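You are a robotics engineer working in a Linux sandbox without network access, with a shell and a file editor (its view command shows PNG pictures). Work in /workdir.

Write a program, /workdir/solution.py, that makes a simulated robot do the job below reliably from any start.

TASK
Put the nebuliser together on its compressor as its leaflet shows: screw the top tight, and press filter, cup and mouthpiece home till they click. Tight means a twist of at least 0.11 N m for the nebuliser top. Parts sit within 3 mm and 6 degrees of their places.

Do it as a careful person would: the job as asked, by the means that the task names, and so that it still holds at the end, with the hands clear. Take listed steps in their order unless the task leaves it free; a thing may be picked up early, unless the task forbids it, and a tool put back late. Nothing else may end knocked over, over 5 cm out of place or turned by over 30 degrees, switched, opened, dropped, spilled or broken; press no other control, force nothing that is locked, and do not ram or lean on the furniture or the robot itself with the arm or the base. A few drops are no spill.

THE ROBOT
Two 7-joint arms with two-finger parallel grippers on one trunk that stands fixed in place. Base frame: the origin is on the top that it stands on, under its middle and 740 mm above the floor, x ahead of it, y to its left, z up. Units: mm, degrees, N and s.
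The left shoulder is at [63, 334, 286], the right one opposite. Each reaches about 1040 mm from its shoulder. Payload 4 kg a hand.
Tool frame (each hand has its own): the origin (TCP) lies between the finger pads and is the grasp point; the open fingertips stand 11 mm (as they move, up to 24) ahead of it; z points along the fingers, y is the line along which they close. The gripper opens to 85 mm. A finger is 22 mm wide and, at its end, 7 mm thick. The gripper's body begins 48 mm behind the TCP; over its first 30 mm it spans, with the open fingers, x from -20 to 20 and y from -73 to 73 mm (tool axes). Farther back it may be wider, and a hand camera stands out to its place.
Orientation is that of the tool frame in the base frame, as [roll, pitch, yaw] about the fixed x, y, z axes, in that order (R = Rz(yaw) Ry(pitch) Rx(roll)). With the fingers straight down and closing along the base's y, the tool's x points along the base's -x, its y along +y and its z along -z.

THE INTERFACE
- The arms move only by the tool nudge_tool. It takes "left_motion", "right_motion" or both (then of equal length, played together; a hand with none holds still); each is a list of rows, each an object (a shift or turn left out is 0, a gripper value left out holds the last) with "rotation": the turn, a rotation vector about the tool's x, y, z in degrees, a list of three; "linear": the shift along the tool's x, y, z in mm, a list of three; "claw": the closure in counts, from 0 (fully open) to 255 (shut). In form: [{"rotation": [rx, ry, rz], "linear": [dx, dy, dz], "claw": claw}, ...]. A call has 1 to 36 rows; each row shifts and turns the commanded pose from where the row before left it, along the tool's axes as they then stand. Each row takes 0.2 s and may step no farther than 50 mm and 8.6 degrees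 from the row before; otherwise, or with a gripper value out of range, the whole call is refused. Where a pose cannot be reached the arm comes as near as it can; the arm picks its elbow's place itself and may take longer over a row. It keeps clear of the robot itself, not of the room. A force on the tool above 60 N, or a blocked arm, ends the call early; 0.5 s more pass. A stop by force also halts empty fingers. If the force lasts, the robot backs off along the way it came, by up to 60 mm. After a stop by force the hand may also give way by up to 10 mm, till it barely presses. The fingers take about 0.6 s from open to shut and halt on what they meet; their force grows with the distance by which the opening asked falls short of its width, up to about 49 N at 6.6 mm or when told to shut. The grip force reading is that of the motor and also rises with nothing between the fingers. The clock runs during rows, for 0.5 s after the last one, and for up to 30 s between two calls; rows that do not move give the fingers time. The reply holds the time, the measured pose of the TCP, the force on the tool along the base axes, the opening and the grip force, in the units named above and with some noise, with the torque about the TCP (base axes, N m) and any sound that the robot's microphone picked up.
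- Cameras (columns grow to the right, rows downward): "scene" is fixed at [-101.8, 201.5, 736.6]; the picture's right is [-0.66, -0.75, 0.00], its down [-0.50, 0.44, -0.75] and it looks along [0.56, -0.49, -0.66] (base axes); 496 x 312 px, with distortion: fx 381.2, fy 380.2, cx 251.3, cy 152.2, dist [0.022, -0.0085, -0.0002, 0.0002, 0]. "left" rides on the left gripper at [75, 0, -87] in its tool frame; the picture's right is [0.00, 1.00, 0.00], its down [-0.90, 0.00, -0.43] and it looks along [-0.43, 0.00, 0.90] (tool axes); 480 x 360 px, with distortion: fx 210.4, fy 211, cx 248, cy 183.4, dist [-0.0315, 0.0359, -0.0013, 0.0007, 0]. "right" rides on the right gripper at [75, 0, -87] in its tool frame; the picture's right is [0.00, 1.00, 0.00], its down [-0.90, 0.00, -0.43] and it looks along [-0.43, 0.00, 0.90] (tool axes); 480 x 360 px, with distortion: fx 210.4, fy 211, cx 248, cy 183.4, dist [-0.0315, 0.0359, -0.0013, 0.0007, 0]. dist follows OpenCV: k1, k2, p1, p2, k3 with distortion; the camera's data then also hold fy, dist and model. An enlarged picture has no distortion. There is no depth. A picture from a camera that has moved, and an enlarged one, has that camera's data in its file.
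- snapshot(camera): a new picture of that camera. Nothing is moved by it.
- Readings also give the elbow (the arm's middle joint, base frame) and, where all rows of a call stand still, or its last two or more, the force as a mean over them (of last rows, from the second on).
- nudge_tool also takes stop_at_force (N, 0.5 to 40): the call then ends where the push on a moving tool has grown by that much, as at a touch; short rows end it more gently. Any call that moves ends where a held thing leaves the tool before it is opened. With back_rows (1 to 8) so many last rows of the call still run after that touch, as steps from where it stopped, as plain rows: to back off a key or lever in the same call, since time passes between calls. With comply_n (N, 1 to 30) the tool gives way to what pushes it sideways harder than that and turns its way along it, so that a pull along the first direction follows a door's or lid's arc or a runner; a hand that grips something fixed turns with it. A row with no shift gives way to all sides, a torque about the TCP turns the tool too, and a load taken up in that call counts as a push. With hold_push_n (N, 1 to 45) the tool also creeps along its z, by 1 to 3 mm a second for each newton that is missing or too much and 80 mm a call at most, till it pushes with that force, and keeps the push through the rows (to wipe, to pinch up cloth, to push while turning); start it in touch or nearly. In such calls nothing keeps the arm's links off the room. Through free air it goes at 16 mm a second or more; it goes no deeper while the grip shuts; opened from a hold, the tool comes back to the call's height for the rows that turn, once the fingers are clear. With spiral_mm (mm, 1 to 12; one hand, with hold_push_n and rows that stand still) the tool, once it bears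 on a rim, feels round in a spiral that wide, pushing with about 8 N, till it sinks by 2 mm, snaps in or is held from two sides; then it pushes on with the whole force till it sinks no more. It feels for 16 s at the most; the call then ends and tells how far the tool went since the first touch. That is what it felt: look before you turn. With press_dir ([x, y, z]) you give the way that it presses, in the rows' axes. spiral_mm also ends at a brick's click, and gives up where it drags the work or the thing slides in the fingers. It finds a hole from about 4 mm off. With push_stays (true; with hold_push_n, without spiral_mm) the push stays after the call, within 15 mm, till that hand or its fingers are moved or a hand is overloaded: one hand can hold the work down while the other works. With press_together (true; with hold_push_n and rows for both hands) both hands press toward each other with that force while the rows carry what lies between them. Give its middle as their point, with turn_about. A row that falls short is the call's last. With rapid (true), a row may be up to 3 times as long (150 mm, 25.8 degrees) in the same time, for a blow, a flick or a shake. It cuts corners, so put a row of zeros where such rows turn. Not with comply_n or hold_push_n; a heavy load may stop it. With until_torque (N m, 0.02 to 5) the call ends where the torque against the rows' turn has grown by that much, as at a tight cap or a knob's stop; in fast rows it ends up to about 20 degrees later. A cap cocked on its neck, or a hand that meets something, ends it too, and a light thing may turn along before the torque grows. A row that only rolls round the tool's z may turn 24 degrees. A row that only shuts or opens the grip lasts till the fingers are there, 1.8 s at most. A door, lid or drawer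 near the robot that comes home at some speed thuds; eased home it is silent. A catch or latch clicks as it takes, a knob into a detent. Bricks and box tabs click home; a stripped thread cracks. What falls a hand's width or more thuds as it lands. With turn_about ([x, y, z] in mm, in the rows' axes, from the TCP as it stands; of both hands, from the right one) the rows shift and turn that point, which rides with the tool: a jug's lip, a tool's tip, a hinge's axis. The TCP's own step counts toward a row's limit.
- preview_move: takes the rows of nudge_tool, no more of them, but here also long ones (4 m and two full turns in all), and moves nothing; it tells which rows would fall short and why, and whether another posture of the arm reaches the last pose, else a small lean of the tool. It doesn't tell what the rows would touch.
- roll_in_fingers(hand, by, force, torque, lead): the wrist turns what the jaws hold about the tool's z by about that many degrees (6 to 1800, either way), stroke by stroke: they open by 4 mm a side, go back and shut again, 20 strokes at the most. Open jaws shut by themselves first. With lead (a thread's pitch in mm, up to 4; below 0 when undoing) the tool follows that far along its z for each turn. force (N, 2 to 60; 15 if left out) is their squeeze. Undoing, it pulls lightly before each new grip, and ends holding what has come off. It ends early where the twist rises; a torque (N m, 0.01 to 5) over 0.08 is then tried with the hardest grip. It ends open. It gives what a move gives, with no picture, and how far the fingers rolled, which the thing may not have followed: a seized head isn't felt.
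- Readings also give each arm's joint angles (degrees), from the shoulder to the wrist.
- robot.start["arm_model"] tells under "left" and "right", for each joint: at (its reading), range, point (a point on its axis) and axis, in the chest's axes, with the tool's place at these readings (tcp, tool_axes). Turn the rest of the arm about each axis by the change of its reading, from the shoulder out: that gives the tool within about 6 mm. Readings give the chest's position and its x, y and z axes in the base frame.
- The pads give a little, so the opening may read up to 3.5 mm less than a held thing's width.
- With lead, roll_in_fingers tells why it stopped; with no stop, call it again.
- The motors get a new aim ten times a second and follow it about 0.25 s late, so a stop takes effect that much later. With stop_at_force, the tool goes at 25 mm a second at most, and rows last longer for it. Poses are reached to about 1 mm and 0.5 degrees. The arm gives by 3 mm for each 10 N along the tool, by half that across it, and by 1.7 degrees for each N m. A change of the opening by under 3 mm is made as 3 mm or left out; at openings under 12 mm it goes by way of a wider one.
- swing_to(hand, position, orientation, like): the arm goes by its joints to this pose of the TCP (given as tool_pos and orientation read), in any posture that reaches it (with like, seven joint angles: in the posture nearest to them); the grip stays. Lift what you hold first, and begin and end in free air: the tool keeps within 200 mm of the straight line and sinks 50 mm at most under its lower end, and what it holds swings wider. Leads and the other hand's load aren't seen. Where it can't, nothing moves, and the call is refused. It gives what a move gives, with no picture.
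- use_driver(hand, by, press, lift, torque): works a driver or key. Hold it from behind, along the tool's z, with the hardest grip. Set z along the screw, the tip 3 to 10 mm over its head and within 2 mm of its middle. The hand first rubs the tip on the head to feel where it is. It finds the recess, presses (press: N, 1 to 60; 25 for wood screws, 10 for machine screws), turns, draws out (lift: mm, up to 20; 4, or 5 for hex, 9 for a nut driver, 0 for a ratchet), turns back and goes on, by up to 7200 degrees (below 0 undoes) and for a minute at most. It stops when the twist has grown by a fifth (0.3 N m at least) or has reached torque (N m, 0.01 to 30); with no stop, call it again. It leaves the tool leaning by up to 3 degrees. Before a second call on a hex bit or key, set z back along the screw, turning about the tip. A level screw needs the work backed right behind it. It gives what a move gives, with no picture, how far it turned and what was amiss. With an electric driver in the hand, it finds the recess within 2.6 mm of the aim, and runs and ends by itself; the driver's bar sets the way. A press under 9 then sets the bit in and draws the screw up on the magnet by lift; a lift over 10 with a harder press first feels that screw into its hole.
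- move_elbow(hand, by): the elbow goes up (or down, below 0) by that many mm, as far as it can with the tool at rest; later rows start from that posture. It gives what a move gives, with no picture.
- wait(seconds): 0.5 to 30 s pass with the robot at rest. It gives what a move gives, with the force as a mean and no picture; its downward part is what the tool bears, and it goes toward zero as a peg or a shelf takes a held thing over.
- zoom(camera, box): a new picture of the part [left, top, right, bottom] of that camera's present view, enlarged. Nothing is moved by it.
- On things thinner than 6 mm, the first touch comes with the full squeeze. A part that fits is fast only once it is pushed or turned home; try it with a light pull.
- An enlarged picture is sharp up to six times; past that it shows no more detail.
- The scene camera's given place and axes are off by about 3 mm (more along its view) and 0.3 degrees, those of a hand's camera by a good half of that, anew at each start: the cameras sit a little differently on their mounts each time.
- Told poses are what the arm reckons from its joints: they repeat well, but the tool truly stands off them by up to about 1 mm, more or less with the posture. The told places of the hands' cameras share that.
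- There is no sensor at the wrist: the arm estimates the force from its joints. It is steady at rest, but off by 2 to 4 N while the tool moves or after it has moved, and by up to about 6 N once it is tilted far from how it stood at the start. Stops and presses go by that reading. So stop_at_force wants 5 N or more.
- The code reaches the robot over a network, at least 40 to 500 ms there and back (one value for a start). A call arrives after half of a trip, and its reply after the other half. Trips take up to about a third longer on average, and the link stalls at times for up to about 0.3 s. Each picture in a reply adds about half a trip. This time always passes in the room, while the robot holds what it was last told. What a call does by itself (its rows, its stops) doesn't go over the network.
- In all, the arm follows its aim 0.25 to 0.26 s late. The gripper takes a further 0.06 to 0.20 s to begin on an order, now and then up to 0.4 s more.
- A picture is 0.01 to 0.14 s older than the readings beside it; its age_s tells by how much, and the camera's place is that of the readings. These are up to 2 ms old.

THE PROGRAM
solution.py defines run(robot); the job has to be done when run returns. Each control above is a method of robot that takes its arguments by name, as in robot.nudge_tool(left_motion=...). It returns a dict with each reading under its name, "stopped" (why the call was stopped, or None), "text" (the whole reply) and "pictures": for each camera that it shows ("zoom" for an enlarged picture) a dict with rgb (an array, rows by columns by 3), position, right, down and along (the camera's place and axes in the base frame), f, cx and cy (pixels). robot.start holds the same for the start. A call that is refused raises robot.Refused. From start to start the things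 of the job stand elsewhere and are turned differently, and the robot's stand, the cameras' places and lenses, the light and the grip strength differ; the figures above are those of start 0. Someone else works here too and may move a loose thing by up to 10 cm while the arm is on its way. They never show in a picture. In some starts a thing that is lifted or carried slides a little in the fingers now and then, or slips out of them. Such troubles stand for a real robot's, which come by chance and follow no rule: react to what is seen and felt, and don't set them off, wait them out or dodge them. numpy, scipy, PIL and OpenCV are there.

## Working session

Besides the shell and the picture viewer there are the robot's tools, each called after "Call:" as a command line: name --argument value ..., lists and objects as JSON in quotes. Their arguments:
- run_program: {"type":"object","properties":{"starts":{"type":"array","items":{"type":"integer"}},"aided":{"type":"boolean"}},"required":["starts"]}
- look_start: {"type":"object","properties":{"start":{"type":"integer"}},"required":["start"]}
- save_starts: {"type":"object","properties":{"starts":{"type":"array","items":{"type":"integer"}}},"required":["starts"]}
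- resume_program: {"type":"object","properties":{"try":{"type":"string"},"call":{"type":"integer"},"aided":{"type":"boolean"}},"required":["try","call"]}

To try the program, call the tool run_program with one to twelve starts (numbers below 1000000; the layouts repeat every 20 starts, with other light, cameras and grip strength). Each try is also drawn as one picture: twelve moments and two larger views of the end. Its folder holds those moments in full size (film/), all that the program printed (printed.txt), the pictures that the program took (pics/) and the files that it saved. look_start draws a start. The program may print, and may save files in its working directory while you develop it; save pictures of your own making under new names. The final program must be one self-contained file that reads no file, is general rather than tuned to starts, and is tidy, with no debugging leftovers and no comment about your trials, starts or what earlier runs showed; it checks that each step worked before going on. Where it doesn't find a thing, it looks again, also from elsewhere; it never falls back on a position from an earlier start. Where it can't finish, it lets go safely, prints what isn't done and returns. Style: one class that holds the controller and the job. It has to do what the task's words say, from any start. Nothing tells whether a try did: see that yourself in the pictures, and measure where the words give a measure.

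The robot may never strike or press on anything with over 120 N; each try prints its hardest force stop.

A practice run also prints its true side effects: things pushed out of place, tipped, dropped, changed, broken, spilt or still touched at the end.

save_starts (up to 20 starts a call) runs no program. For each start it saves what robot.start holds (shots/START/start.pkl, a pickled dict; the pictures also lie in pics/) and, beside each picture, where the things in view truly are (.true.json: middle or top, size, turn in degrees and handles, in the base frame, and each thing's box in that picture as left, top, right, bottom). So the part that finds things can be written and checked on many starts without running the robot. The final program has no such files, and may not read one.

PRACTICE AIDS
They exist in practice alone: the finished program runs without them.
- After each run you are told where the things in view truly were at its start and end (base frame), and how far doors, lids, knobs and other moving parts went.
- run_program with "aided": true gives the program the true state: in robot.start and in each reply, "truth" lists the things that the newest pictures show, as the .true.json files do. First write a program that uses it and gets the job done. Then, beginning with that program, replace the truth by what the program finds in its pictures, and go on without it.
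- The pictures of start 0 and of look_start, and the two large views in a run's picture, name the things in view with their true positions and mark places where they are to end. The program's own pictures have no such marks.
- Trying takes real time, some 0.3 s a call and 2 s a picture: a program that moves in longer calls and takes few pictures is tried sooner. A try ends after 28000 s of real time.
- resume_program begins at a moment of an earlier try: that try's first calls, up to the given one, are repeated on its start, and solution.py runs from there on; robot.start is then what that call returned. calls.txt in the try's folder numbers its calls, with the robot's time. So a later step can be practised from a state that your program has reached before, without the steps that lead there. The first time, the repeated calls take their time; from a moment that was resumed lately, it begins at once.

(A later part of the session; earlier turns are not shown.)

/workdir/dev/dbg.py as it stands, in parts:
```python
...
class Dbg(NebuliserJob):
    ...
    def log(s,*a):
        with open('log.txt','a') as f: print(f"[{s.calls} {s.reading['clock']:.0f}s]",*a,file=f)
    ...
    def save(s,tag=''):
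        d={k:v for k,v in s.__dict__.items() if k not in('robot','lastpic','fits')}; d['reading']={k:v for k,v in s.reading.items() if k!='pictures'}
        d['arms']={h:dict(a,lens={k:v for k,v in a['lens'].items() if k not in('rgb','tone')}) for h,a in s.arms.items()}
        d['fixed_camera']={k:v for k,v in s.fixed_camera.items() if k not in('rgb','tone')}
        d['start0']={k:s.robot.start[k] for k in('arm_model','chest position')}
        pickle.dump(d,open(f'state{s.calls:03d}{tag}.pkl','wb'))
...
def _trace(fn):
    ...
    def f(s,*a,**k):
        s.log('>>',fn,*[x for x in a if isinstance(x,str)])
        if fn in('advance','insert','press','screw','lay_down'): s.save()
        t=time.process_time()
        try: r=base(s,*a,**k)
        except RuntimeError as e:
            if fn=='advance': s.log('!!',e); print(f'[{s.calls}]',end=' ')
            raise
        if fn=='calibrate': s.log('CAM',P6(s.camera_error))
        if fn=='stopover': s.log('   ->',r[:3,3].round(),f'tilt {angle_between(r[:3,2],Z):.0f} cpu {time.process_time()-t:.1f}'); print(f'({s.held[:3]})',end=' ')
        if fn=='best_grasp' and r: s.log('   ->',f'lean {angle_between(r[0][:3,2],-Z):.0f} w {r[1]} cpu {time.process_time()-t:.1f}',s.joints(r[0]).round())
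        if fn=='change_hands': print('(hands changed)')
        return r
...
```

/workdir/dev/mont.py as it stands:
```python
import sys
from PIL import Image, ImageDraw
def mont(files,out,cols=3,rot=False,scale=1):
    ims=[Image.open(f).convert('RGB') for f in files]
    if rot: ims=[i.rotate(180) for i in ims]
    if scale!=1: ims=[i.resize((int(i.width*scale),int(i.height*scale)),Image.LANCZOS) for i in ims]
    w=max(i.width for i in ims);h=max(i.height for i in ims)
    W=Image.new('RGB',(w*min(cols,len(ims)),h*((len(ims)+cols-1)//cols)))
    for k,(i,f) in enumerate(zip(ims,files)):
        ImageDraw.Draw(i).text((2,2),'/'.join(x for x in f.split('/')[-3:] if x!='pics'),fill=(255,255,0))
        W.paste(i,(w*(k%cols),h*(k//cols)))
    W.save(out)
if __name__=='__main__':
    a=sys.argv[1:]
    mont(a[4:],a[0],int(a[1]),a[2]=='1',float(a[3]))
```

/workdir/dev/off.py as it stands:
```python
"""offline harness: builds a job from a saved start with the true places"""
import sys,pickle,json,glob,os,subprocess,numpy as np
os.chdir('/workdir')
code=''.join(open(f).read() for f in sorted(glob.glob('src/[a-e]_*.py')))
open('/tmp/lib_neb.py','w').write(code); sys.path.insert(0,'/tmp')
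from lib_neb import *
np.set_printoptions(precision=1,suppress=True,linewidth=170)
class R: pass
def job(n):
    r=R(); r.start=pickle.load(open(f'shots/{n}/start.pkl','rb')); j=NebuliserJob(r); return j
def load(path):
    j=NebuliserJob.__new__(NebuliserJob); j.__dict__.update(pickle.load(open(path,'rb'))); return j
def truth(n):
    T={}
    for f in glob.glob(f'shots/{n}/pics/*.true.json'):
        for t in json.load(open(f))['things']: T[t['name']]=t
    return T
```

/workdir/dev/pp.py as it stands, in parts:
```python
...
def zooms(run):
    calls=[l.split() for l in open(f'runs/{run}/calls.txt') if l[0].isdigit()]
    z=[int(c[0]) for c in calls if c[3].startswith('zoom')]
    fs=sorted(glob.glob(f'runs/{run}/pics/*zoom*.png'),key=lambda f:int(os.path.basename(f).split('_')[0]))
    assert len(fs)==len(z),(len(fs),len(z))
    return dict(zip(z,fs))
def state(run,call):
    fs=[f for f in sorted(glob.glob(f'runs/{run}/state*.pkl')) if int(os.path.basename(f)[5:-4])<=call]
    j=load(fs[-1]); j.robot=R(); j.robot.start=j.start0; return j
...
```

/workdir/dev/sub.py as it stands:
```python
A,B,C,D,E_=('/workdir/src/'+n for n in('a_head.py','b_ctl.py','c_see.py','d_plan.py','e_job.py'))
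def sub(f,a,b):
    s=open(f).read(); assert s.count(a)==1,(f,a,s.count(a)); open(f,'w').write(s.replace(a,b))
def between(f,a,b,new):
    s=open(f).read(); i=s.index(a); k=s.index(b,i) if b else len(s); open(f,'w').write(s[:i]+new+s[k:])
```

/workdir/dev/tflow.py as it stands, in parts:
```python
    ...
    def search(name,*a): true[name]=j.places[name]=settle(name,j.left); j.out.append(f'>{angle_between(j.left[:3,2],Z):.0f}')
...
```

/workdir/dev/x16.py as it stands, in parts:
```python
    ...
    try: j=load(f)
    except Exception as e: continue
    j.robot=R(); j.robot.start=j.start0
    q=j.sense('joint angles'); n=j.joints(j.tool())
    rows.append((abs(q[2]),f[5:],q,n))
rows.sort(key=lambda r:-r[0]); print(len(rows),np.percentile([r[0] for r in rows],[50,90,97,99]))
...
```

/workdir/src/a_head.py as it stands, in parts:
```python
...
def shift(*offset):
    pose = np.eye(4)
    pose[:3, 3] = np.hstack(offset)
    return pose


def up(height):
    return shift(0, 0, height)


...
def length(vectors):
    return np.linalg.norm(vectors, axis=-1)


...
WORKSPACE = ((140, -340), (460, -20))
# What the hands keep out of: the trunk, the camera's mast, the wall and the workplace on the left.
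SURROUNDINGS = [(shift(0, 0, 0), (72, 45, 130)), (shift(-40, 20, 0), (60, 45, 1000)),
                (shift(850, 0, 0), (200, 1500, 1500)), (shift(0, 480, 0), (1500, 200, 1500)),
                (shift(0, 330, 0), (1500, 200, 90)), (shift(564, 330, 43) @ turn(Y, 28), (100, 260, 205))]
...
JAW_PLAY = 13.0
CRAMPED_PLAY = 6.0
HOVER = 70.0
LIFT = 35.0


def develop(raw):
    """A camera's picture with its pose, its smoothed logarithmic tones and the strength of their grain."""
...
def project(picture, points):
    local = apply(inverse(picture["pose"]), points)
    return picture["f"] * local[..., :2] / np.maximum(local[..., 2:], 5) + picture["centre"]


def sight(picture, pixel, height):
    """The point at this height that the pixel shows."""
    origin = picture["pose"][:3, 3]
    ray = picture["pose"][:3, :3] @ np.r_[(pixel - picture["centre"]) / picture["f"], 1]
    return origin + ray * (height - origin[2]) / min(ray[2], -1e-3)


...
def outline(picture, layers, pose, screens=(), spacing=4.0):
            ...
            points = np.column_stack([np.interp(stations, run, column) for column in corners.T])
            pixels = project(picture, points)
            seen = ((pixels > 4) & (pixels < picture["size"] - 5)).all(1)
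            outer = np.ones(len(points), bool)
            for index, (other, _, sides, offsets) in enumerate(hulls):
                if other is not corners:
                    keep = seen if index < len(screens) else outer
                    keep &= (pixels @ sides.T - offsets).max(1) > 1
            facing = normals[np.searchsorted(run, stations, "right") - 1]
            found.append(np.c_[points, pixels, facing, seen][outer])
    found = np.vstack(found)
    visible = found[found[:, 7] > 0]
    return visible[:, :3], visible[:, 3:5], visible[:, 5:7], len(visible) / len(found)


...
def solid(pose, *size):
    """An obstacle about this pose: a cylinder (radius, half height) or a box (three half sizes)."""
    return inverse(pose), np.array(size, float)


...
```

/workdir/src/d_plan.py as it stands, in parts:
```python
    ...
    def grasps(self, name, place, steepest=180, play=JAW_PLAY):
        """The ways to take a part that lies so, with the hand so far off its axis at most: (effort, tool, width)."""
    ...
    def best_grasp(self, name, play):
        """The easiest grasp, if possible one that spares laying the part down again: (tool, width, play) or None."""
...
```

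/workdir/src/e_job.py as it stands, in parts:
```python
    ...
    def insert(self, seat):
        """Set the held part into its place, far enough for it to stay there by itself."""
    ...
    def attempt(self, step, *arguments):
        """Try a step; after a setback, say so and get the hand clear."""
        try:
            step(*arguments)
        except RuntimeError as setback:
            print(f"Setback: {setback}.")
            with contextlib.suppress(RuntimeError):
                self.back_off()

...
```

View /workdir/runs/044_start105/film.png

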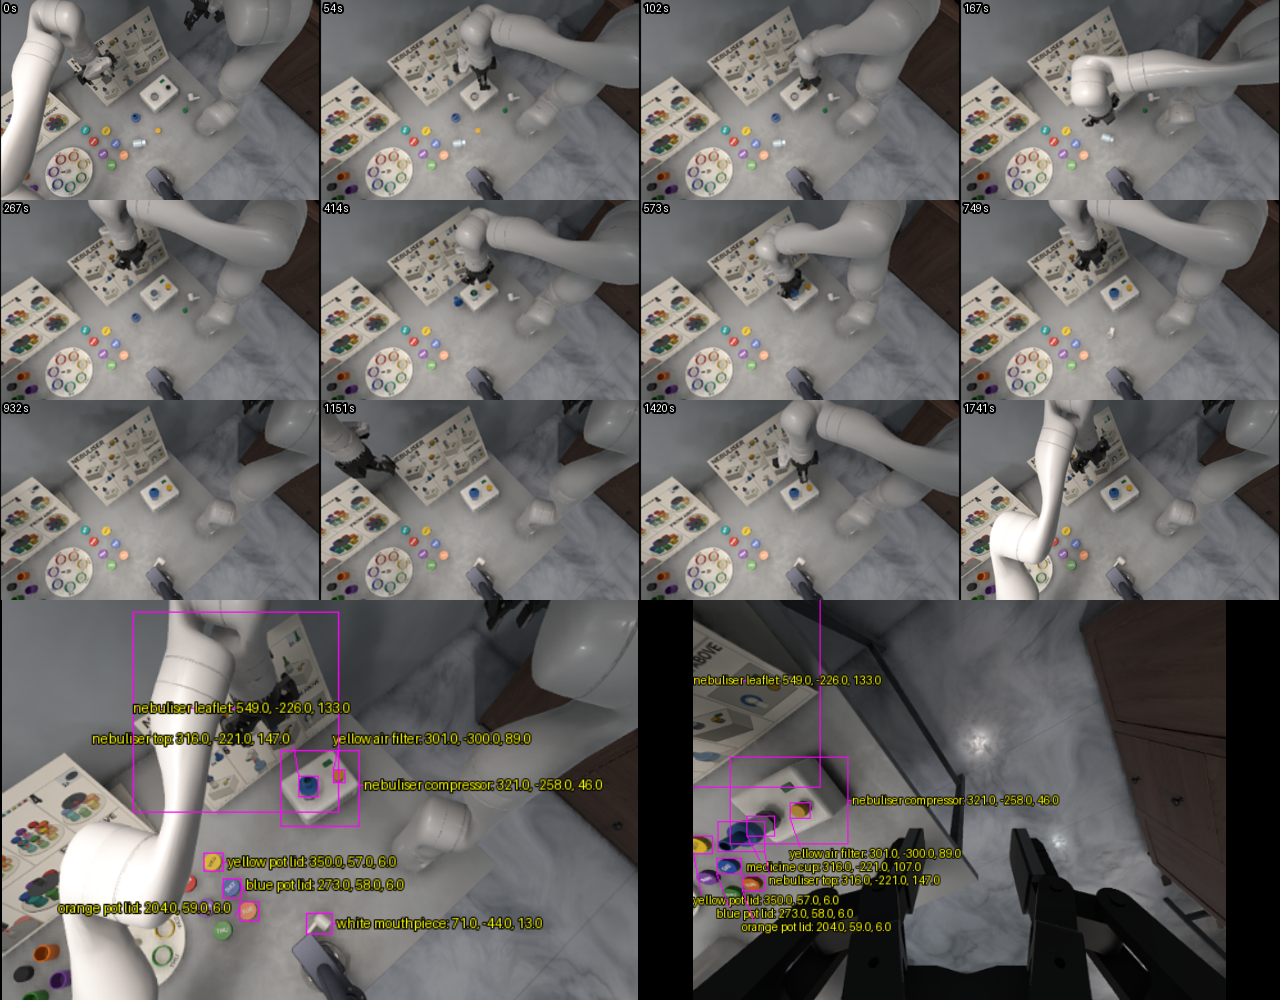

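```bash
cd /workdir && ls runs/044_start105/pics | grep -E "^(63[6-9]|64[0-9])" ; sed -n 636,640p runs/044_start105/calls.txt | cut -c1-150; ls runs/044_start105/pics | tail -3; cat dev/pp.py | head -30
```

```text
638_zoom.json
638_zoom.png
643_zoom.json
643_zoom.png
644_zoom.json
644_zoom.png
648_zoom.json
648_zoom.png
636 863.5 s zoom
637 863.6 s zoom
638 863.8 s zoom
639 865.3 s zoom
640 869.3 s swing_to
994_zoom.png
998_zoom.json
998_zoom.png
"""helpers to replay a run's zoom pictures"""
import sys; sys.path.insert(0,'/workdir/dev')
from off import *
from PIL import Image
def zooms(run):
    calls=[l.split() for l in open(f'runs/{run}/calls.txt') if l[0].isdigit()]
    z=[int(c[0]) for c in calls if c[3].startswith('zoom')]
    fs=sorted(glob.glob(f'runs/{run}/pics/*zoom*.png'),key=lambda f:int(os.path.basename(f).split('_')[0]))
    assert len(fs)==len(z),(len(fs),len(z))
    return dict(zip(z,fs))
def state(run,call):
    fs=[f for f in sorted(glob.glob(f'runs/{run}/state*.pkl')) if int(os.path.basename(f)[5:-4])<=call]
    j=load(fs[-1]); j.robot=R(); j.robot.start=j.start0; return j
def pic(j,run,call):
    f=zooms(run)[call]; raw=json.load(open(f[:-4]+'.json')); raw['rgb']=np.array(Image.open(f).convert('RGB'))
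    p=develop(raw); p["pose"]=p["pose"]@j.camera_error; p['hand']=[]; p['load']=[]; return p
```

```bash
cd /workdir && cat dev/off.py; cat > /tmp/foot.py <<'E'
import sys; sys.path.insert(0,'/workdir/dev')
from pp import *
run='044_start105'; j=state(run,640); Zs=zooms(run); out=[]
seen=[]
for c,f in Zs.items():
    if c<633: continue
    raw=json.load(open(f[:-4]+'.json'))
    pose=shift(raw['position']); pose[:3,:3]=np.c_[raw['right'],raw['down'],raw['along']]
    p={'pose':pose,'f':raw['f'],'centre':np.array([raw['cx'],raw['cy']])}
    u=project(p,np.array([40.,-10,10]))
    if 20<u[0]<460 and 20<u[1]<340 and all(length(pose[:3,3]-s[0])>20 or abs(raw['f']-s[1])>50 for s in seen):
        seen.append((pose[:3,3],raw['f'])); print(c,f,np.round(raw['position']),round(raw['f']),u.round()); out.append(f)
from mont import mont
mont(out[:9],'/tmp/m.png',3)
E
python3 /tmp/foot.py
```

```text
"""offline harness: builds a job from a saved start with the true places"""
import sys,pickle,json,glob,os,subprocess,numpy as np
os.chdir('/workdir')
code=''.join(open(f).read() for f in sorted(glob.glob('src/[a-e]_*.py')))
open('/tmp/lib_neb.py','w').write(code); sys.path.insert(0,'/tmp')
from lib_neb import *
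np.set_printoptions(precision=1,suppress=True,linewidth=170)
class R: pass
def job(n):
    r=R(); r.start=pickle.load(open(f'shots/{n}/start.pkl','rb')); j=NebuliserJob(r); return j
def load(path):
    j=NebuliserJob.__new__(NebuliserJob); j.__dict__.update(pickle.load(open(path,'rb'))); return j
def truth(n):
    T={}
    for f in glob.glob(f'shots/{n}/pics/*.true.json'):
        for t in json.load(open(f))['things']: T[t['name']]=t
    return T
636 runs/044_start105/pics/689_zoom.png [ 364. -359.  377.] 209 [ 88. 241.]
639 runs/044_start105/pics/692_zoom.png [ 364. -359.  377.] 1248 [125. 286.]
647 runs/044_start105/pics/701_zoom.png [401.  26. 399.] 209 [206. 244.]
649 runs/044_start105/pics/703_zoom.png [401.  26. 398.] 1247 [126. 209.]
671 runs/044_start105/pics/726_zoom.png [ 438. -414.  396.] 209 [294. 299.]
693 runs/044_start105/pics/749_zoom.png [207. -64. 348.] 209 [131. 109.]
696 runs/044_start105/pics/752_zoom.png [208. -64. 348.] 971 [ 34. 101.]
717 runs/044_start105/pics/774_zoom.png [ 475. -200.  406.] 209 [172. 267.]
744 runs/044_start105/pics/802_zoom.png [ 304. -109.  377.] 209 [197. 219.]
847 runs/044_start105/pics/908_zoom.png [206. -66. 347.] 1210 [ 57. 115.]
```

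View /tmp/m.png

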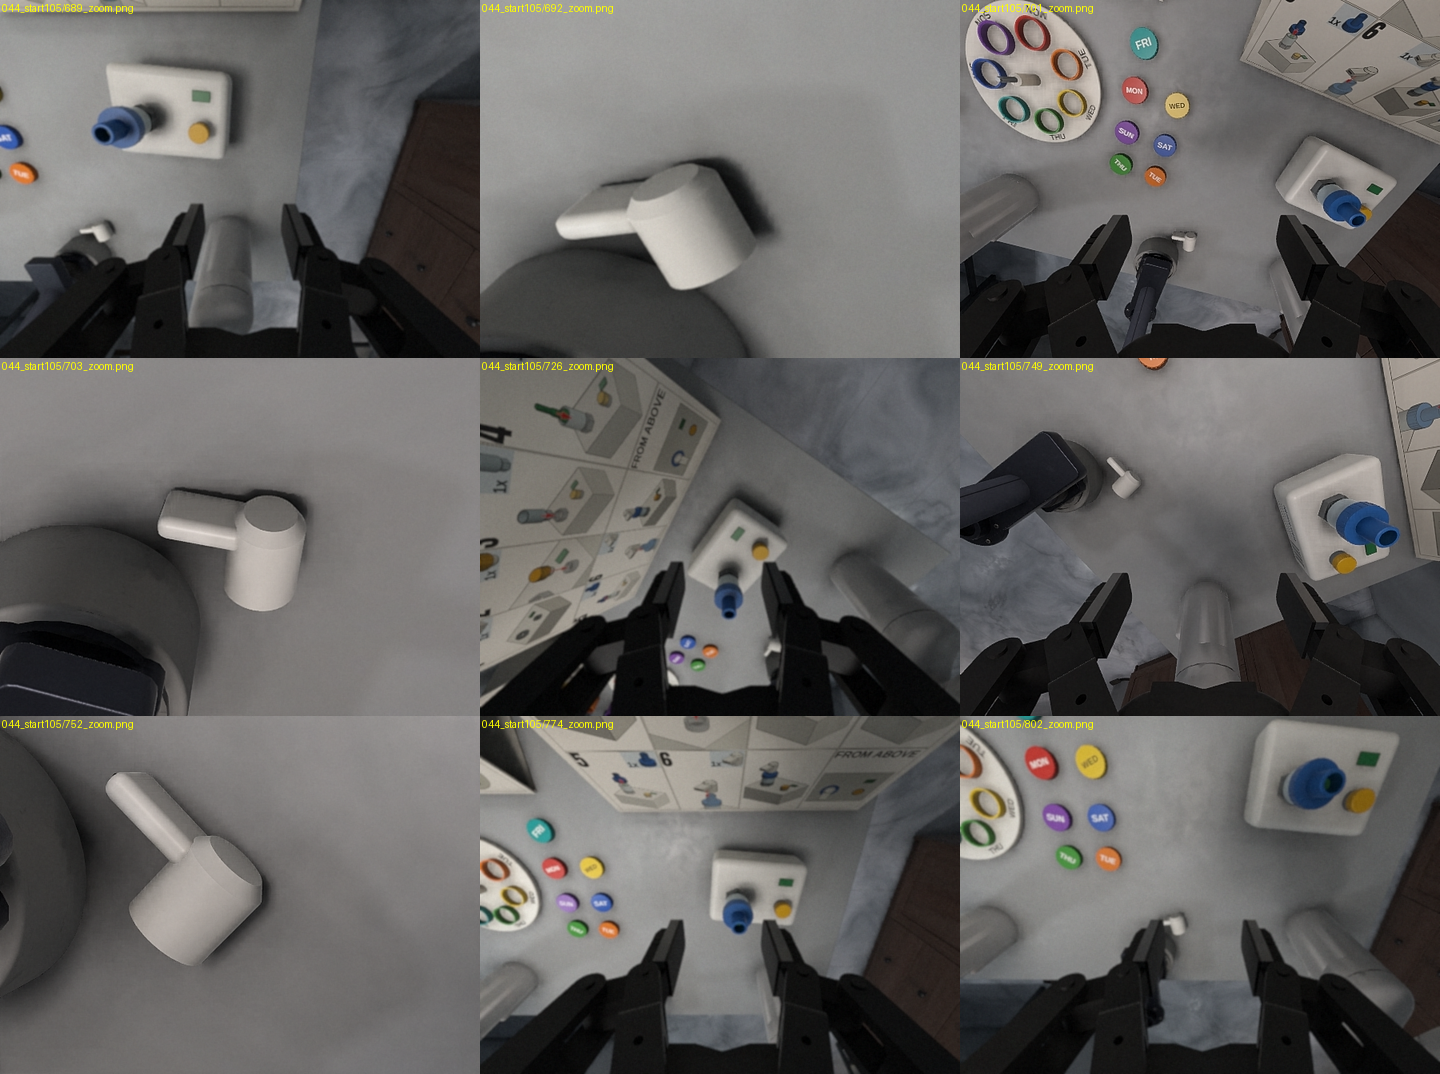

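```bash
cd /workdir && cat > /tmp/foot2.py <<'E'
import sys; sys.path.insert(0,'/workdir/dev')
from pp import *
run='044_start105'; j=state(run,640)
def P(c):
    f=zooms(run)[c]; raw=json.load(open(f[:-4]+'.json')); raw['rgb']=np.array(Image.open(f).convert('RGB')); return develop(raw)
ps=[P(c) for c in (636,647,693)]
s=pickle.load(open('shots/5/start.pkl','rb')); ps.append(develop(s['pictures']['scene']))
p=P(696); 
for px in [(85,160),(60,70),(50,240),(20,25)]: print(sight(p,np.array(px,float),0))
shapes=eval(sys.argv[1])
ims=[]
for p in ps:
    u=project(p,np.array([0,0,70.])); k=4
    x0,y0=int(np.clip(u[0]-75,0,p['size'][0]-150)),int(np.clip(u[1]-70,0,p['size'][1]-140))
    im=cv2.resize((255*(p['rgb'][y0:y0+140,x0:x0+150]/255)**0.6).astype(np.uint8),None,fx=k,fy=k,interpolation=cv2.INTER_CUBIC)
    for sh,col in zip(shapes,[(255,0,0),(0,255,0),(0,0,255),(255,255,0)]):
        h=cv2.convexHull(((project(p,sh)-(x0,y0)+.5)*k).astype(np.int32)); cv2.polylines(im,[h],True,col,1)
    ims.append(im)
Image.fromarray(np.vstack([np.hstack(ims[:2]),np.hstack(ims[2:])])).save('/tmp/m.png')
E
python3 /tmp/foot2.py "[lathe((50,0),(50,45)),block((0,0,65),(72,45,65)),block((-40,20,120),(60,45,120))]"
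```

```text
[ 36.7 -31.9   0. ]
[49.5 -5.2  0. ]
[  6.6 -47.    0. ]
[47.7 11.9  0. ]
```

View /tmp/m.png

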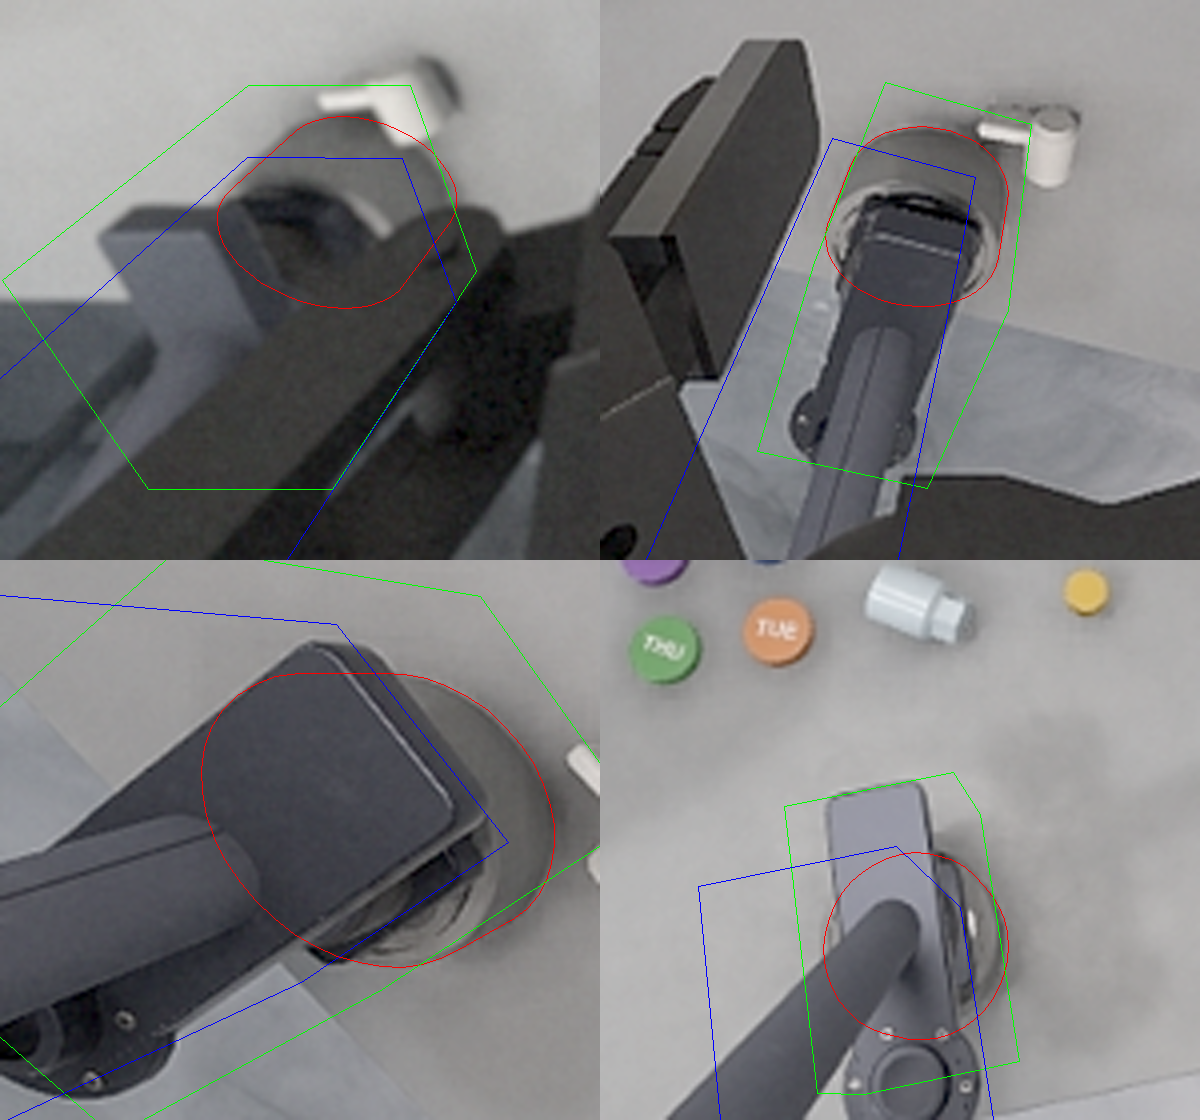

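```bash
cd /workdir && python3 - <<'E'
import pickle,glob,numpy as np
for f in sorted(glob.glob('shots/*/start.pkl'))[:40:3]:
    s=pickle.load(open(f,'rb')); print(f.split('/')[1],np.round(s['pictures']['scene']['position']),end='; ')
import json
print(json.load(open(sorted(glob.glob('runs/044_start105/pics/*scene*.json'))[0]))['position'])
E
sed -i "s#^s=pickle.load.*#f=sorted(glob.glob('runs/044_start105/pics/*scene*.png'))[0]; raw=json.load(open(f[:-4]+'.json')); raw['rgb']=np.array(Image.open(f).convert('RGB')); ps.append(develop(raw)); cam=np.array(raw['position'])#" /tmp/foot2.py
python3 /tmp/foot2.py "[lathe((50,0),(50,80)),block((0,0,105),(70,27,22)),np.vstack([block((5,0,125),[14]*3,14),block((np.array([5,0,125])*3+cam)/4,[14]*3,14)])]" >/dev/null
```

```text
0 [-102.  202.  737.]; 11 [118. -81. 982.]; 14 [ 100. -177.  993.]; 17 [  -7. -217. 1000.]; 2 [  50. -786.  737.]; 5 [-110. -122.  958.]; 8 [ -99.   -6. 1246.]; [74.3, -64.8, 966.3]
```

View /tmp/m.png

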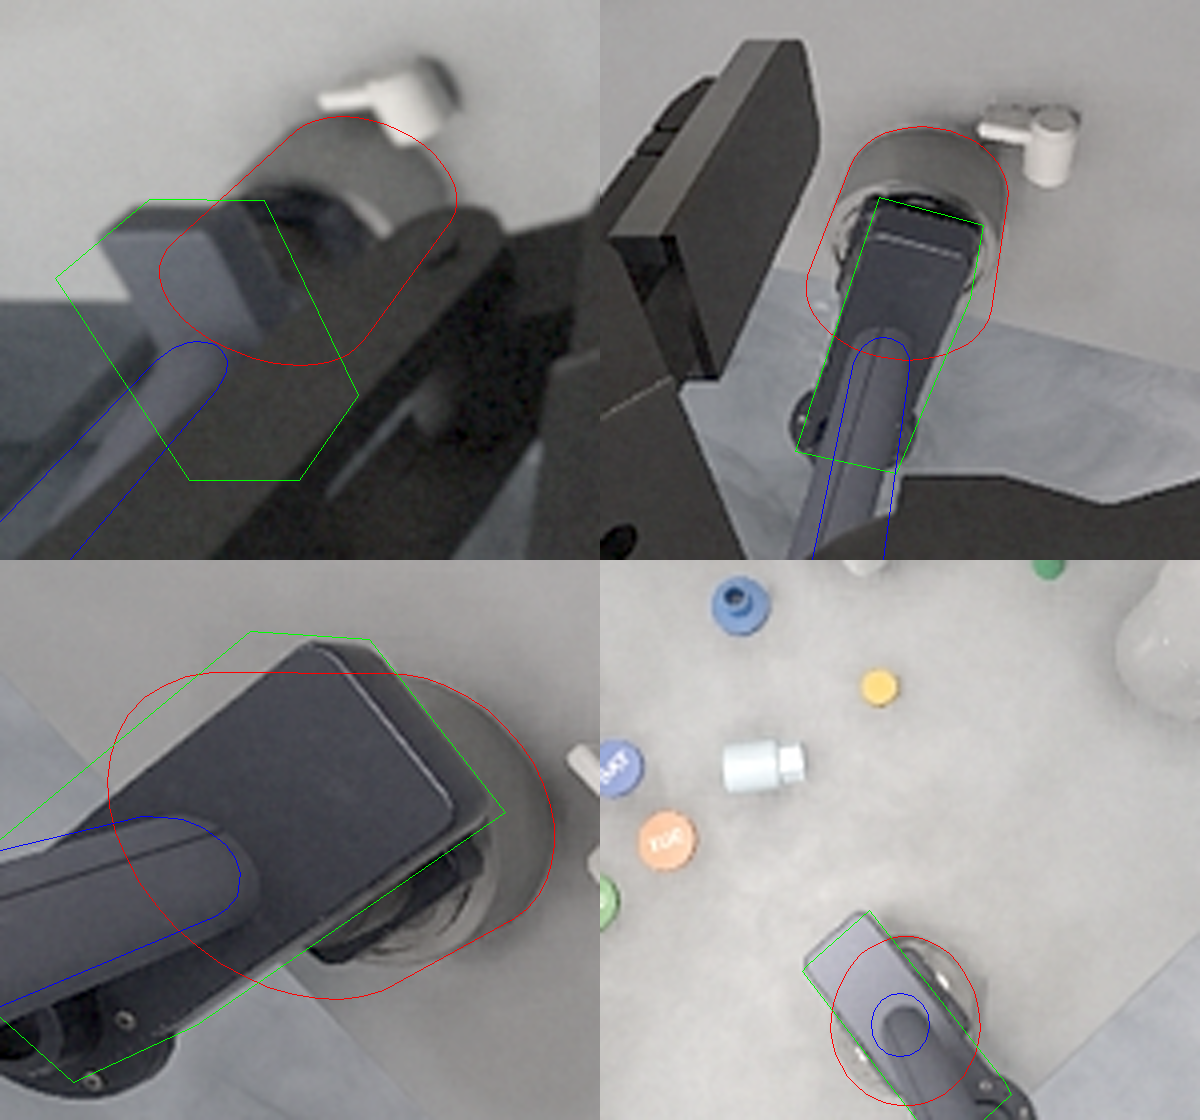

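```bash
cd /workdir/dev && python3 - <<'E'
from sub import *
sub(A,'''# What the hands keep out of: the trunk, the camera's mast, the wall and the workplace on the left.
SURROUNDINGS = [(shift(0, 0, 0), (72, 45, 130)), (shift(-40, 20, 0), (60, 45, 1000)),
''','''# What the hands keep out of: the trunk, the walls and the workplace on the left.
SURROUNDINGS = [(up(0), (51, 82)), (up(105), (72, 28, 24)), (shift(-38, 18, 0), (62, 46, 1000)),
''')
sub(A,'''normals[np.searchsorted(run, stations, "right") - 1]''','''normals[np.searchsorted(run[:-1], stations, "right") - 1]''')
sub(A,'''len(visible) / len(found)''','''len(visible) / max(len(found), 1)''')
sub(A,'''LIFT = 35.0
''','''LIFT = 35.0
# A step that didn't work, or a picture that nothing can be fitted to.
SETBACKS = (RuntimeError, ValueError, LookupError, cv2.error)
''')
sub(E_,'''        except RuntimeError as setback:''','''        except SETBACKS as setback:''')
p='dbg.py'; t=open(p).read()
t=t.replace("""        except RuntimeError as e:
            if fn=='advance': s.log('!!',e); print(f'[{s.calls}]',end=' ')""","""        except Exception as e:
            if fn=='advance':
                s.log('!!',e); print(f'[{s.calls}]',end=' ')
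                if not isinstance(e,RuntimeError): print('BUG',traceback.format_exc()[-500:])""")
open(p,'w').write(t)
E
cd .. && cat > /tmp/t.py <<'E'
import sys; sys.path.insert(0,'/workdir/dev')
from pp import *
for c in (669,690,):
    j=state('044_start105',c)
    foot = shift(j.arms["right"]["shoulder"][:2], 0)
    j.fixtures=[solid(pose, *size) for pose, size in SURROUNDINGS]+j.fixtures[6:]
    for play in (JAW_PLAY,CRAMPED_PLAY):
        g=j.grasps('mouthpiece',j.places['mouthpiece'],play=play); b=j.best_grasp('mouthpiece',play)
        print(j.hand,play,len(g),b and (b[0][:3,3],b[0][:3,2],b[1]))
E
python3 /tmp/t.py
```

```text
right 13.0 6 (array([ 84.4, -41.7,  27.4]), array([-0.6, -0.2, -0.8]), 56)
right 6.0 20 (array([ 85.2, -41.6,  27. ]), array([-0.7, -0.2, -0.7]), 56)
left 13.0 5 (array([ 84.4, -41.7,  27.4]), array([-0.6, -0.2, -0.8]), 56)
left 6.0 19 (array([ 85.9, -41.5,  26.4]), array([-0.7, -0.2, -0.6]), 56)
```

```bash
cd /workdir; grep -n "SETBACKS\|run\[:-1\]\|SURROUNDINGS" src/*; cat dev/r_go.py; cat dev/stress.py; python3 /tmp/t.py
```

```text
src/a_head.py:160:SURROUNDINGS = [(up(0), (51, 82)), (up(105), (72, 28, 24)), (shift(-38, 18, 0), (62, 46, 1000)),
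src/a_head.py:177:SETBACKS = (RuntimeError, ValueError, LookupError, cv2.error)
src/a_head.py:235:            facing = normals[np.searchsorted(run[:-1], stations, "right") - 1]
src/b_ctl.py:15:        self.fixtures = [solid(pose, *size) for pose, size in SURROUNDINGS]
src/e_job.py:293:        except SETBACKS as setback:
def run(robot):
    s=Dbg.load(robot,BLOB); s.tries=1
    for name in PARTS:
        while name not in s.done and s.tries < 10:
            s.attempt(s.advance, name)
            s.tries += 1
        if name not in s.done: break
    print(s.done, s.tries)
    s.attempt(s.travel, LOOKOUTS[0])
class Stress(Dbg):
    dropped=None
    def travel(s,goal):
        s.dropped=s.dropped or {}
        who=sys._getframe(1).f_code.co_name
        if s.held and who=='insert' and not s.dropped.get(s.held):
            rng=np.random.default_rng(int(abs(goal[:3,3].sum())*1000)); route=s.route(goal)
            if route:
                for p in route[:-1]: s.swing(p)
                a,b=s.sense('joint angles'),s.joints(goal); p=s.chain(a+(b-a)*rng.uniform(0.25,0.95))[-1]
                if s.joints(p) is not None: s.swing(p)
                s.dropped[s.held]=1; s.jaws(s.width()+8); n,s.held=s.held,None; s.order('wait',seconds=2)
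                t=s.truth(n); s.log('DROP',t); raise RuntimeError(f'drop {n[:3]} {t and (t[0][1],t[0][3])}')
        NebuliserJob.travel(s,goal)
def run(robot):
    global MOST_TRIES
    MOST_TRIES=13
    Stress(robot).run()
right 13.0 6 (array([ 84.4, -41.7,  27.4]), array([-0.6, -0.2, -0.8]), 56)
right 6.0 20 (array([ 85.2, -41.6,  27. ]), array([-0.7, -0.2, -0.7]), 56)
left 13.0 5 (array([ 84.4, -41.7,  27.4]), array([-0.6, -0.2, -0.8]), 56)
left 6.0 19 (array([ 85.9, -41.5,  26.4]), array([-0.7, -0.2, -0.6]), 56)
```

```bash
cd /workdir && cat > /tmp/slips.py <<'E'
import glob,re
n=0
for d in sorted(glob.glob('runs/0[2-4]*_start*')):
    try: L=open(d+'/log.txt').read().split('\n')
    except: continue
    if 'DROP' in ''.join(L): continue
    for i,l in enumerate(L):
        m=re.search(r'!! the (\w+) has slipped',l)
        if m:
            prev=[x for x in L[:i] if re.search(r'\] (swing|nudge)',x)][-1]
            pos=re.search(r'(swing|nudge).*?\[([-\d., ]+)\]',prev); p=[float(v) for v in pos[2].split(',')]
            nxt=[re.search(r'ID %s q([\d.]+) \[([^]]*)\] tilt (\d+)'%m[1],x) for x in L[i:]]; nxt=[x for x in nxt if x and float(x[1])>0.68]
            q=[float(v) for v in nxt[0][2].split()] if nxt else None
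            print(d[5:].replace('_start','/'),m[1][:3],pos[1][:2],'z%.0f'%p[2],('d%.0f (%.0f,%.0f)'%(((p[0]-q[0])**2+(p[1]-q[1])**2)**.5,q[0],q[1]) if q else None),end=' | '); n+=1
print(n)
E
python3 /tmp/slips.py; cat dev/tflow.py | head -50
```

```text
022/0 baf nu z100 d1 (378,-300) | 025/1 mou sw z65 d91 (130,-16) | 025/2 baf sw z183 d64 (255,-25) | 025/2 mou sw z68 d82 (282,-418) | 026/1 baf nu z77 d51 (474,-327) | 026/1 baf sw z67 None | 026/2 cup sw z71 d27 (204,-39) | 026/2 mou nu z46 d26 (338,-328) | 027/11 mou nu z62 d30 (214,-214) | 028/1 mou sw z232 None | 028/11 cup sw z270 d111 (290,-219) | 028/43 cup nu z69 d29 (304,-97) | 028/43 mou sw z88 d24 (221,-301) | 028/48 mou sw z151 d200 (282,-258) | 029/42 baf sw z112 d32 (220,-68) | 030/1 fil sw z95 d23 (428,-337) | 030/44 mou sw z118 d136 (221,-131) | 030/44 mou sw z63 d34 (329,-216) | 030/46 cup sw z68 d101 (347,-336) | 030/46 mou nu z69 d16 (336,-326) | 030/49 mou sw z68 d36 (311,-329) | 030/55 cup sw z66 d90 (283,21) | 031/47 cup sw z101 None | 031/54 mou sw z165 d77 (358,-270) | 031/57 cup sw z180 None | 031/57 mou sw z82 d22 (322,-355) | 031/57 mou sw z84 d8 (354,-310) | 031/59 fil sw z123 d110 (326,-152) | 031/59 cup sw z84 d18 (158,-84) | 031/59 mou sw z62 d116 (261,-336) | 031/59 mou sw z112 d18 (365,-289) | 032/47 fil sw z154 d52 (284,-175) | 032/63 mou sw z70 d30 (256,-75) | 032/63 mou sw z90 d32 (273,-119) | 032/64 cup sw z82 d66 (339,-331) | 032/64 cup sw z75 d95 (300,-412) | 032/64 cup sw z125 d102 (297,-202) | 032/64 mou sw z85 d20 (387,-292) | 032/64 mou sw z133 d149 (282,-317) | 032/64 mou sw z69 d40 (344,-307) | 032/68 fil sw z74 d69 (298,-60) | 032/68 cup sw z131 d50 (431,-182) | 032/77 cup nu z88 d63 (279,-327) | 036/68 cup sw z126 d33 (468,-258) | 037/73 fil sw z132 d68 (497,-109) | 037/74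 mou sw z132 d25 (454,-254) | 037/76 mou sw z55 d49 (398,-314) | 037/76 mou sw z60 None | 037/78 top sw z178 d94 (208,-223) | 044/103 mou sw z85 d137 (62,-82) | 044/103 mou sw z67 d46 (211,-131) | 044/104 cup sw z85 d50 (502,-327) | 044/104 baf sw z173 d118 (214,14) | 044/105 cup sw z71 d31 (304,-52) | 044/105 cup sw z66 d15 (192,-76) | 044/105 top sw z85 d146 (367,-152) | 044/105 top sw z70 d9 (378,-110) | 044/105 mou sw z58 d9 (197,-98) | 044/105 mou sw z61 d116 (74,-49) | 044/95 mou sw z66 d28 (232,-101) | 60
"""offline: the real advance() with mocked seeing and touching"""
import sys; sys.path.insert(0,'/workdir/dev')
from tplan import *
import types,io
def mock(j):
    j.out=[]; W=lambda w: j.reading.__setitem__(j.hand+'_width',w)
    j.swing(PARKS['left'],'left'); j.aim=j.refuge=j.tool(); true=dict(j.places); sw=j.swing
    def swing(g,hand=None):
        sw(g,hand); j.aim=j.refuge=j.tool()
    j.swing=swing
    def glide(p,*a,**k):
        if j.joints(p) is None: j.out.append('~')
        else: sw(p)
        j.aim=p; return False
    j.glide=glide; j.jaws=W; j.order=lambda *a,**k:None; j.picture=lambda *a:None; j.screens=lambda *a:[]
    j.refine=lambda n,p,*a,**k:(p,1,np.eye(4)); j.gripping=lambda:bool(j.held); j.check_hold=j.watch=lambda:None
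    j.locate=lambda n,*a:j.places[n]
    def survey():
        for i in np.roll(range(len(LOOKOUTS)),min(3-j.tries,0)):
            if j.joints(LOOKOUTS[i]) is not None: j.travel(LOOKOUTS[i]); break
        for n in j.missing():
            if n in true: j.places[n]=true[n]
    j.survey=survey
    def pick(name,t,w,play):
        W(w+play); j.travel(t@up(-HOVER)); W(w); glide(up(LIFT)@t); j.held=name; j.hold=inverse(t)@j.places.pop(name); j.out.append('p' if play>10 else 'P')
    j.pick=pick
    def let_go():
        if j.held: j.left=j.aim@j.hold
        W(j.width()+13); j.held=None; j.withdraw()
    j.let_go=let_go
    def search(name,*a): true[name]=j.places[name]=settle(name,j.left); j.out.append(f'>{angle_between(j.left[:3,2],Z):.0f}')
    j.search=search
    def insert(seat):
        n=j.held; t=j.places['compressor']@seat@inverse(j.hold); j.travel(up(PARTS[n]['entry']+LIFT)@t); glide(t); j.mounted[n]=PARTS[n]['seat']; let_go(); j.out.append('i')
    j.insert=insert
    def inspect(n):
        j.travel(j.within_reach(j.over(n,tallness(n)+HOVER))); p=j.aim
        if n=='top':
            for a in(-80,80): glide(j.over(n,2,45)@turn(Z,a))
        elif n!='baffle': glide(j.over(n,tallness(n)))
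        glide(p)
    j.inspect=j.press=inspect; j.screw=lambda:inspect('top')
    ch=j.change_hands
    def change(): j.out.append('H'); ch()
    j.change_hands=change
for seed in map(int,sys.argv[2].split(',')):
  for n in map(int,sys.argv[3:]):
    j=setup(n,np.random.default_rng(100*seed+n)); mock(j); s=[]; t0=time.time()
    for name in PARTS:
        if name not in j.places: continue
```

```bash
cd /workdir && sed -n 1,40p dev/tplan.py; sed -n 50,80p dev/tflow.py
```

```text
import sys; sys.path.insert(0,'/workdir/dev')
from off import *
import time
K={'compressor':'nebuliser compressor','filter':'yellow air filter','cup':'medicine cup','baffle':'green baffle','top':'nebuliser top','mouthpiece':'white mouthpiece'}
def setup(n,rng):
    j=job(n); T=truth(n)
    for k,v in K.items():
        if v not in T: print('not in view',k); continue
        t=T[v]; c=np.r_[t['centre'][:2],0]
        if k=='compressor': j.places[k]=shift(c)@turn(Z,t['yaw'])
        else: j.places[k]=resting(k,c,rng.uniform(0,360),*RESTS[k][rng.integers(len(RESTS[k])) if int(sys.argv[1])>=1000 else rng.integers(2) if k in('cup','mouthpiece') else 0])
    l=T['nebuliser leaflet']['centre']; j.fixtures.append(solid(shift(l[0]-96,l[1],0)@turn(Y,28)@shift(97,0,100),100,235,205)); j.fixtures.append(solid(shift(l[0]-96+245,-770,360),100,400,70))
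    j.clutter=[solid(shift(t['centre'][:2],0),26,13) for k,t in T.items() if 'lid' in k]
    if os.environ.get('MOVE'):
        for k in list(j.places):
            for _ in range(50):
                a=rng.uniform(0,7); p=shift(rng.uniform(40,100)*np.array([np.cos(a),np.sin(a),0]))@j.places[k]
                pts=np.vstack(j.pieces(k,p)); ylid=T['yellow pot lid']['centre'][1]
                if clearance(np.c_[pts,np.zeros(len(pts))],j.obstacles(k))>25 and pts[:,1].min()>ylid-500 and pts[:,0].min()>60 and all(clearance(np.c_[q,np.zeros(len(q))],[bounding_solid(p,HOUSING)])>25 for o in j.places if k=='compressor' and o!=k for q in j.pieces(o,j.places[o])): j.places[k]=p; break
    def swing(goal,hand=None):
        h=hand or j.hand; j.reading[h+'_joint angles']=j.joints(goal,h); j.reading[h+'_tool_pos']=goal[:3,3]; j.reading[h+'_orientation']=Rotation.from_matrix(goal[:3,:3]).as_euler('xyz',degrees=True)
    j.swing=swing; swing(LOOKOUTS[0]); return j
def settle(name,p):
    c=np.r_[apply(p,MIDDLE[name])[:2],0]; ti=angle_between(p[:3,2],Z)
    rs=[r for r in RESTS[name] if not(name=='top' and r[0]==90)]
    return min((resting(name,c,h,t,s) for t,s in rs for h in range(0,360,5)),key=lambda q:length(rotation_vector(inverse(q)@p)) if name=='mouthpiece' else angle_between(q[:3,2],p[:3,2]))
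def play(j,name):
    out=[f'({angle_between(j.places[name][:3,2],Z):.0f})']
    for k in range(7):
        j.tries=k
        j.travel(LOOKOUTS[0]); g=j.best_grasp(name)
        if not g: out.append('H'); j.change_hands(); continue
        t,w=g; j.reading[j.hand+'_width']=w+13; j.travel(t@up(-HOVER)); j.reading[j.hand+'_width']=w; j.swing(t@up(-35)); j.held=name; j.hold=inverse(t)@j.places.pop(name)
        out.append(f'l{angle_between(t[:3,2],-Z):.0f}w{w:.0f}'+('u' if t[2,0]<-.2 and name in('cup','mouthpiece') else ''))
        e,seat=j.best_seat(name,j.hold,w)
        if np.isfinite(e):
            t=j.places['compressor']@seat@inverse(j.hold); j.travel(up(PARTS[name]['entry']+35)@t); j.held=None; j.mounted[name]=seat
            assert j.joints(t@up(-HOVER)) is not None,'retreat'
            j.swing(t@up(-HOVER)); return out+[f'e{e:.0f}']
        p=j.stopover(); t=p@inverse(j.hold); r=j.route(up(35)@t); out.append(f'^{max(q[2,3] for q in r):.0f}'); j.travel(up(35)@t); j.held=None; j.reading[j.hand+'_width']=w+13; j.places[name]=settle(name,p); j.swing(t@up(-HOVER)); out.append(f'>{angle_between(p[:3,2],Z):.0f},')
        if name not in j.places: continue
        j.tries=0; j.out=[]; p0=spot_of(name,j.places[name])[:2].round(); ti=angle_between(j.places[name][:3,2],Z)
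        while name not in j.done and j.tries<12:
            try: j.advance(name)
            except RuntimeError as e:
                if os.environ.get('DBG'):
                    import traceback; tb=e.__traceback__; fr=[f for f,_ in traceback.walk_tb(tb)]; g=fr[-1].f_locals.get('goal')
                    print(j.hand,[f.f_code.co_name for f in fr],'at',j.tool()[:3,2:].T.ravel(),j.sense('joint angles').round(),'goal',g is not None and (g[:3,2:].T.ravel(),j.joints(g),j.room([g],j.width(),j.obstacles())))
                    if j.tries>=1: exec(open(os.environ["DBG"]).read()); sys.exit()
                j.out.append('['+str(e)[9:22]+']'); j.back_off()
            j.tries+=1
        o=''.join(j.out)
        if name not in j.done or j.tries>4 or '[' in o or '~' in o: s.append(f'{name[0]}{p0}({ti:.0f}):{o}'+('' if name in j.done else ' FAIL'))
        if name not in j.done: j.held=None; j.swing(LOOKOUTS[0])
    if s: print(seed,n,j.places['compressor'][:2,3].round(),' '.join(s),f'{time.time()-t0:.0f}s',flush=True)
```

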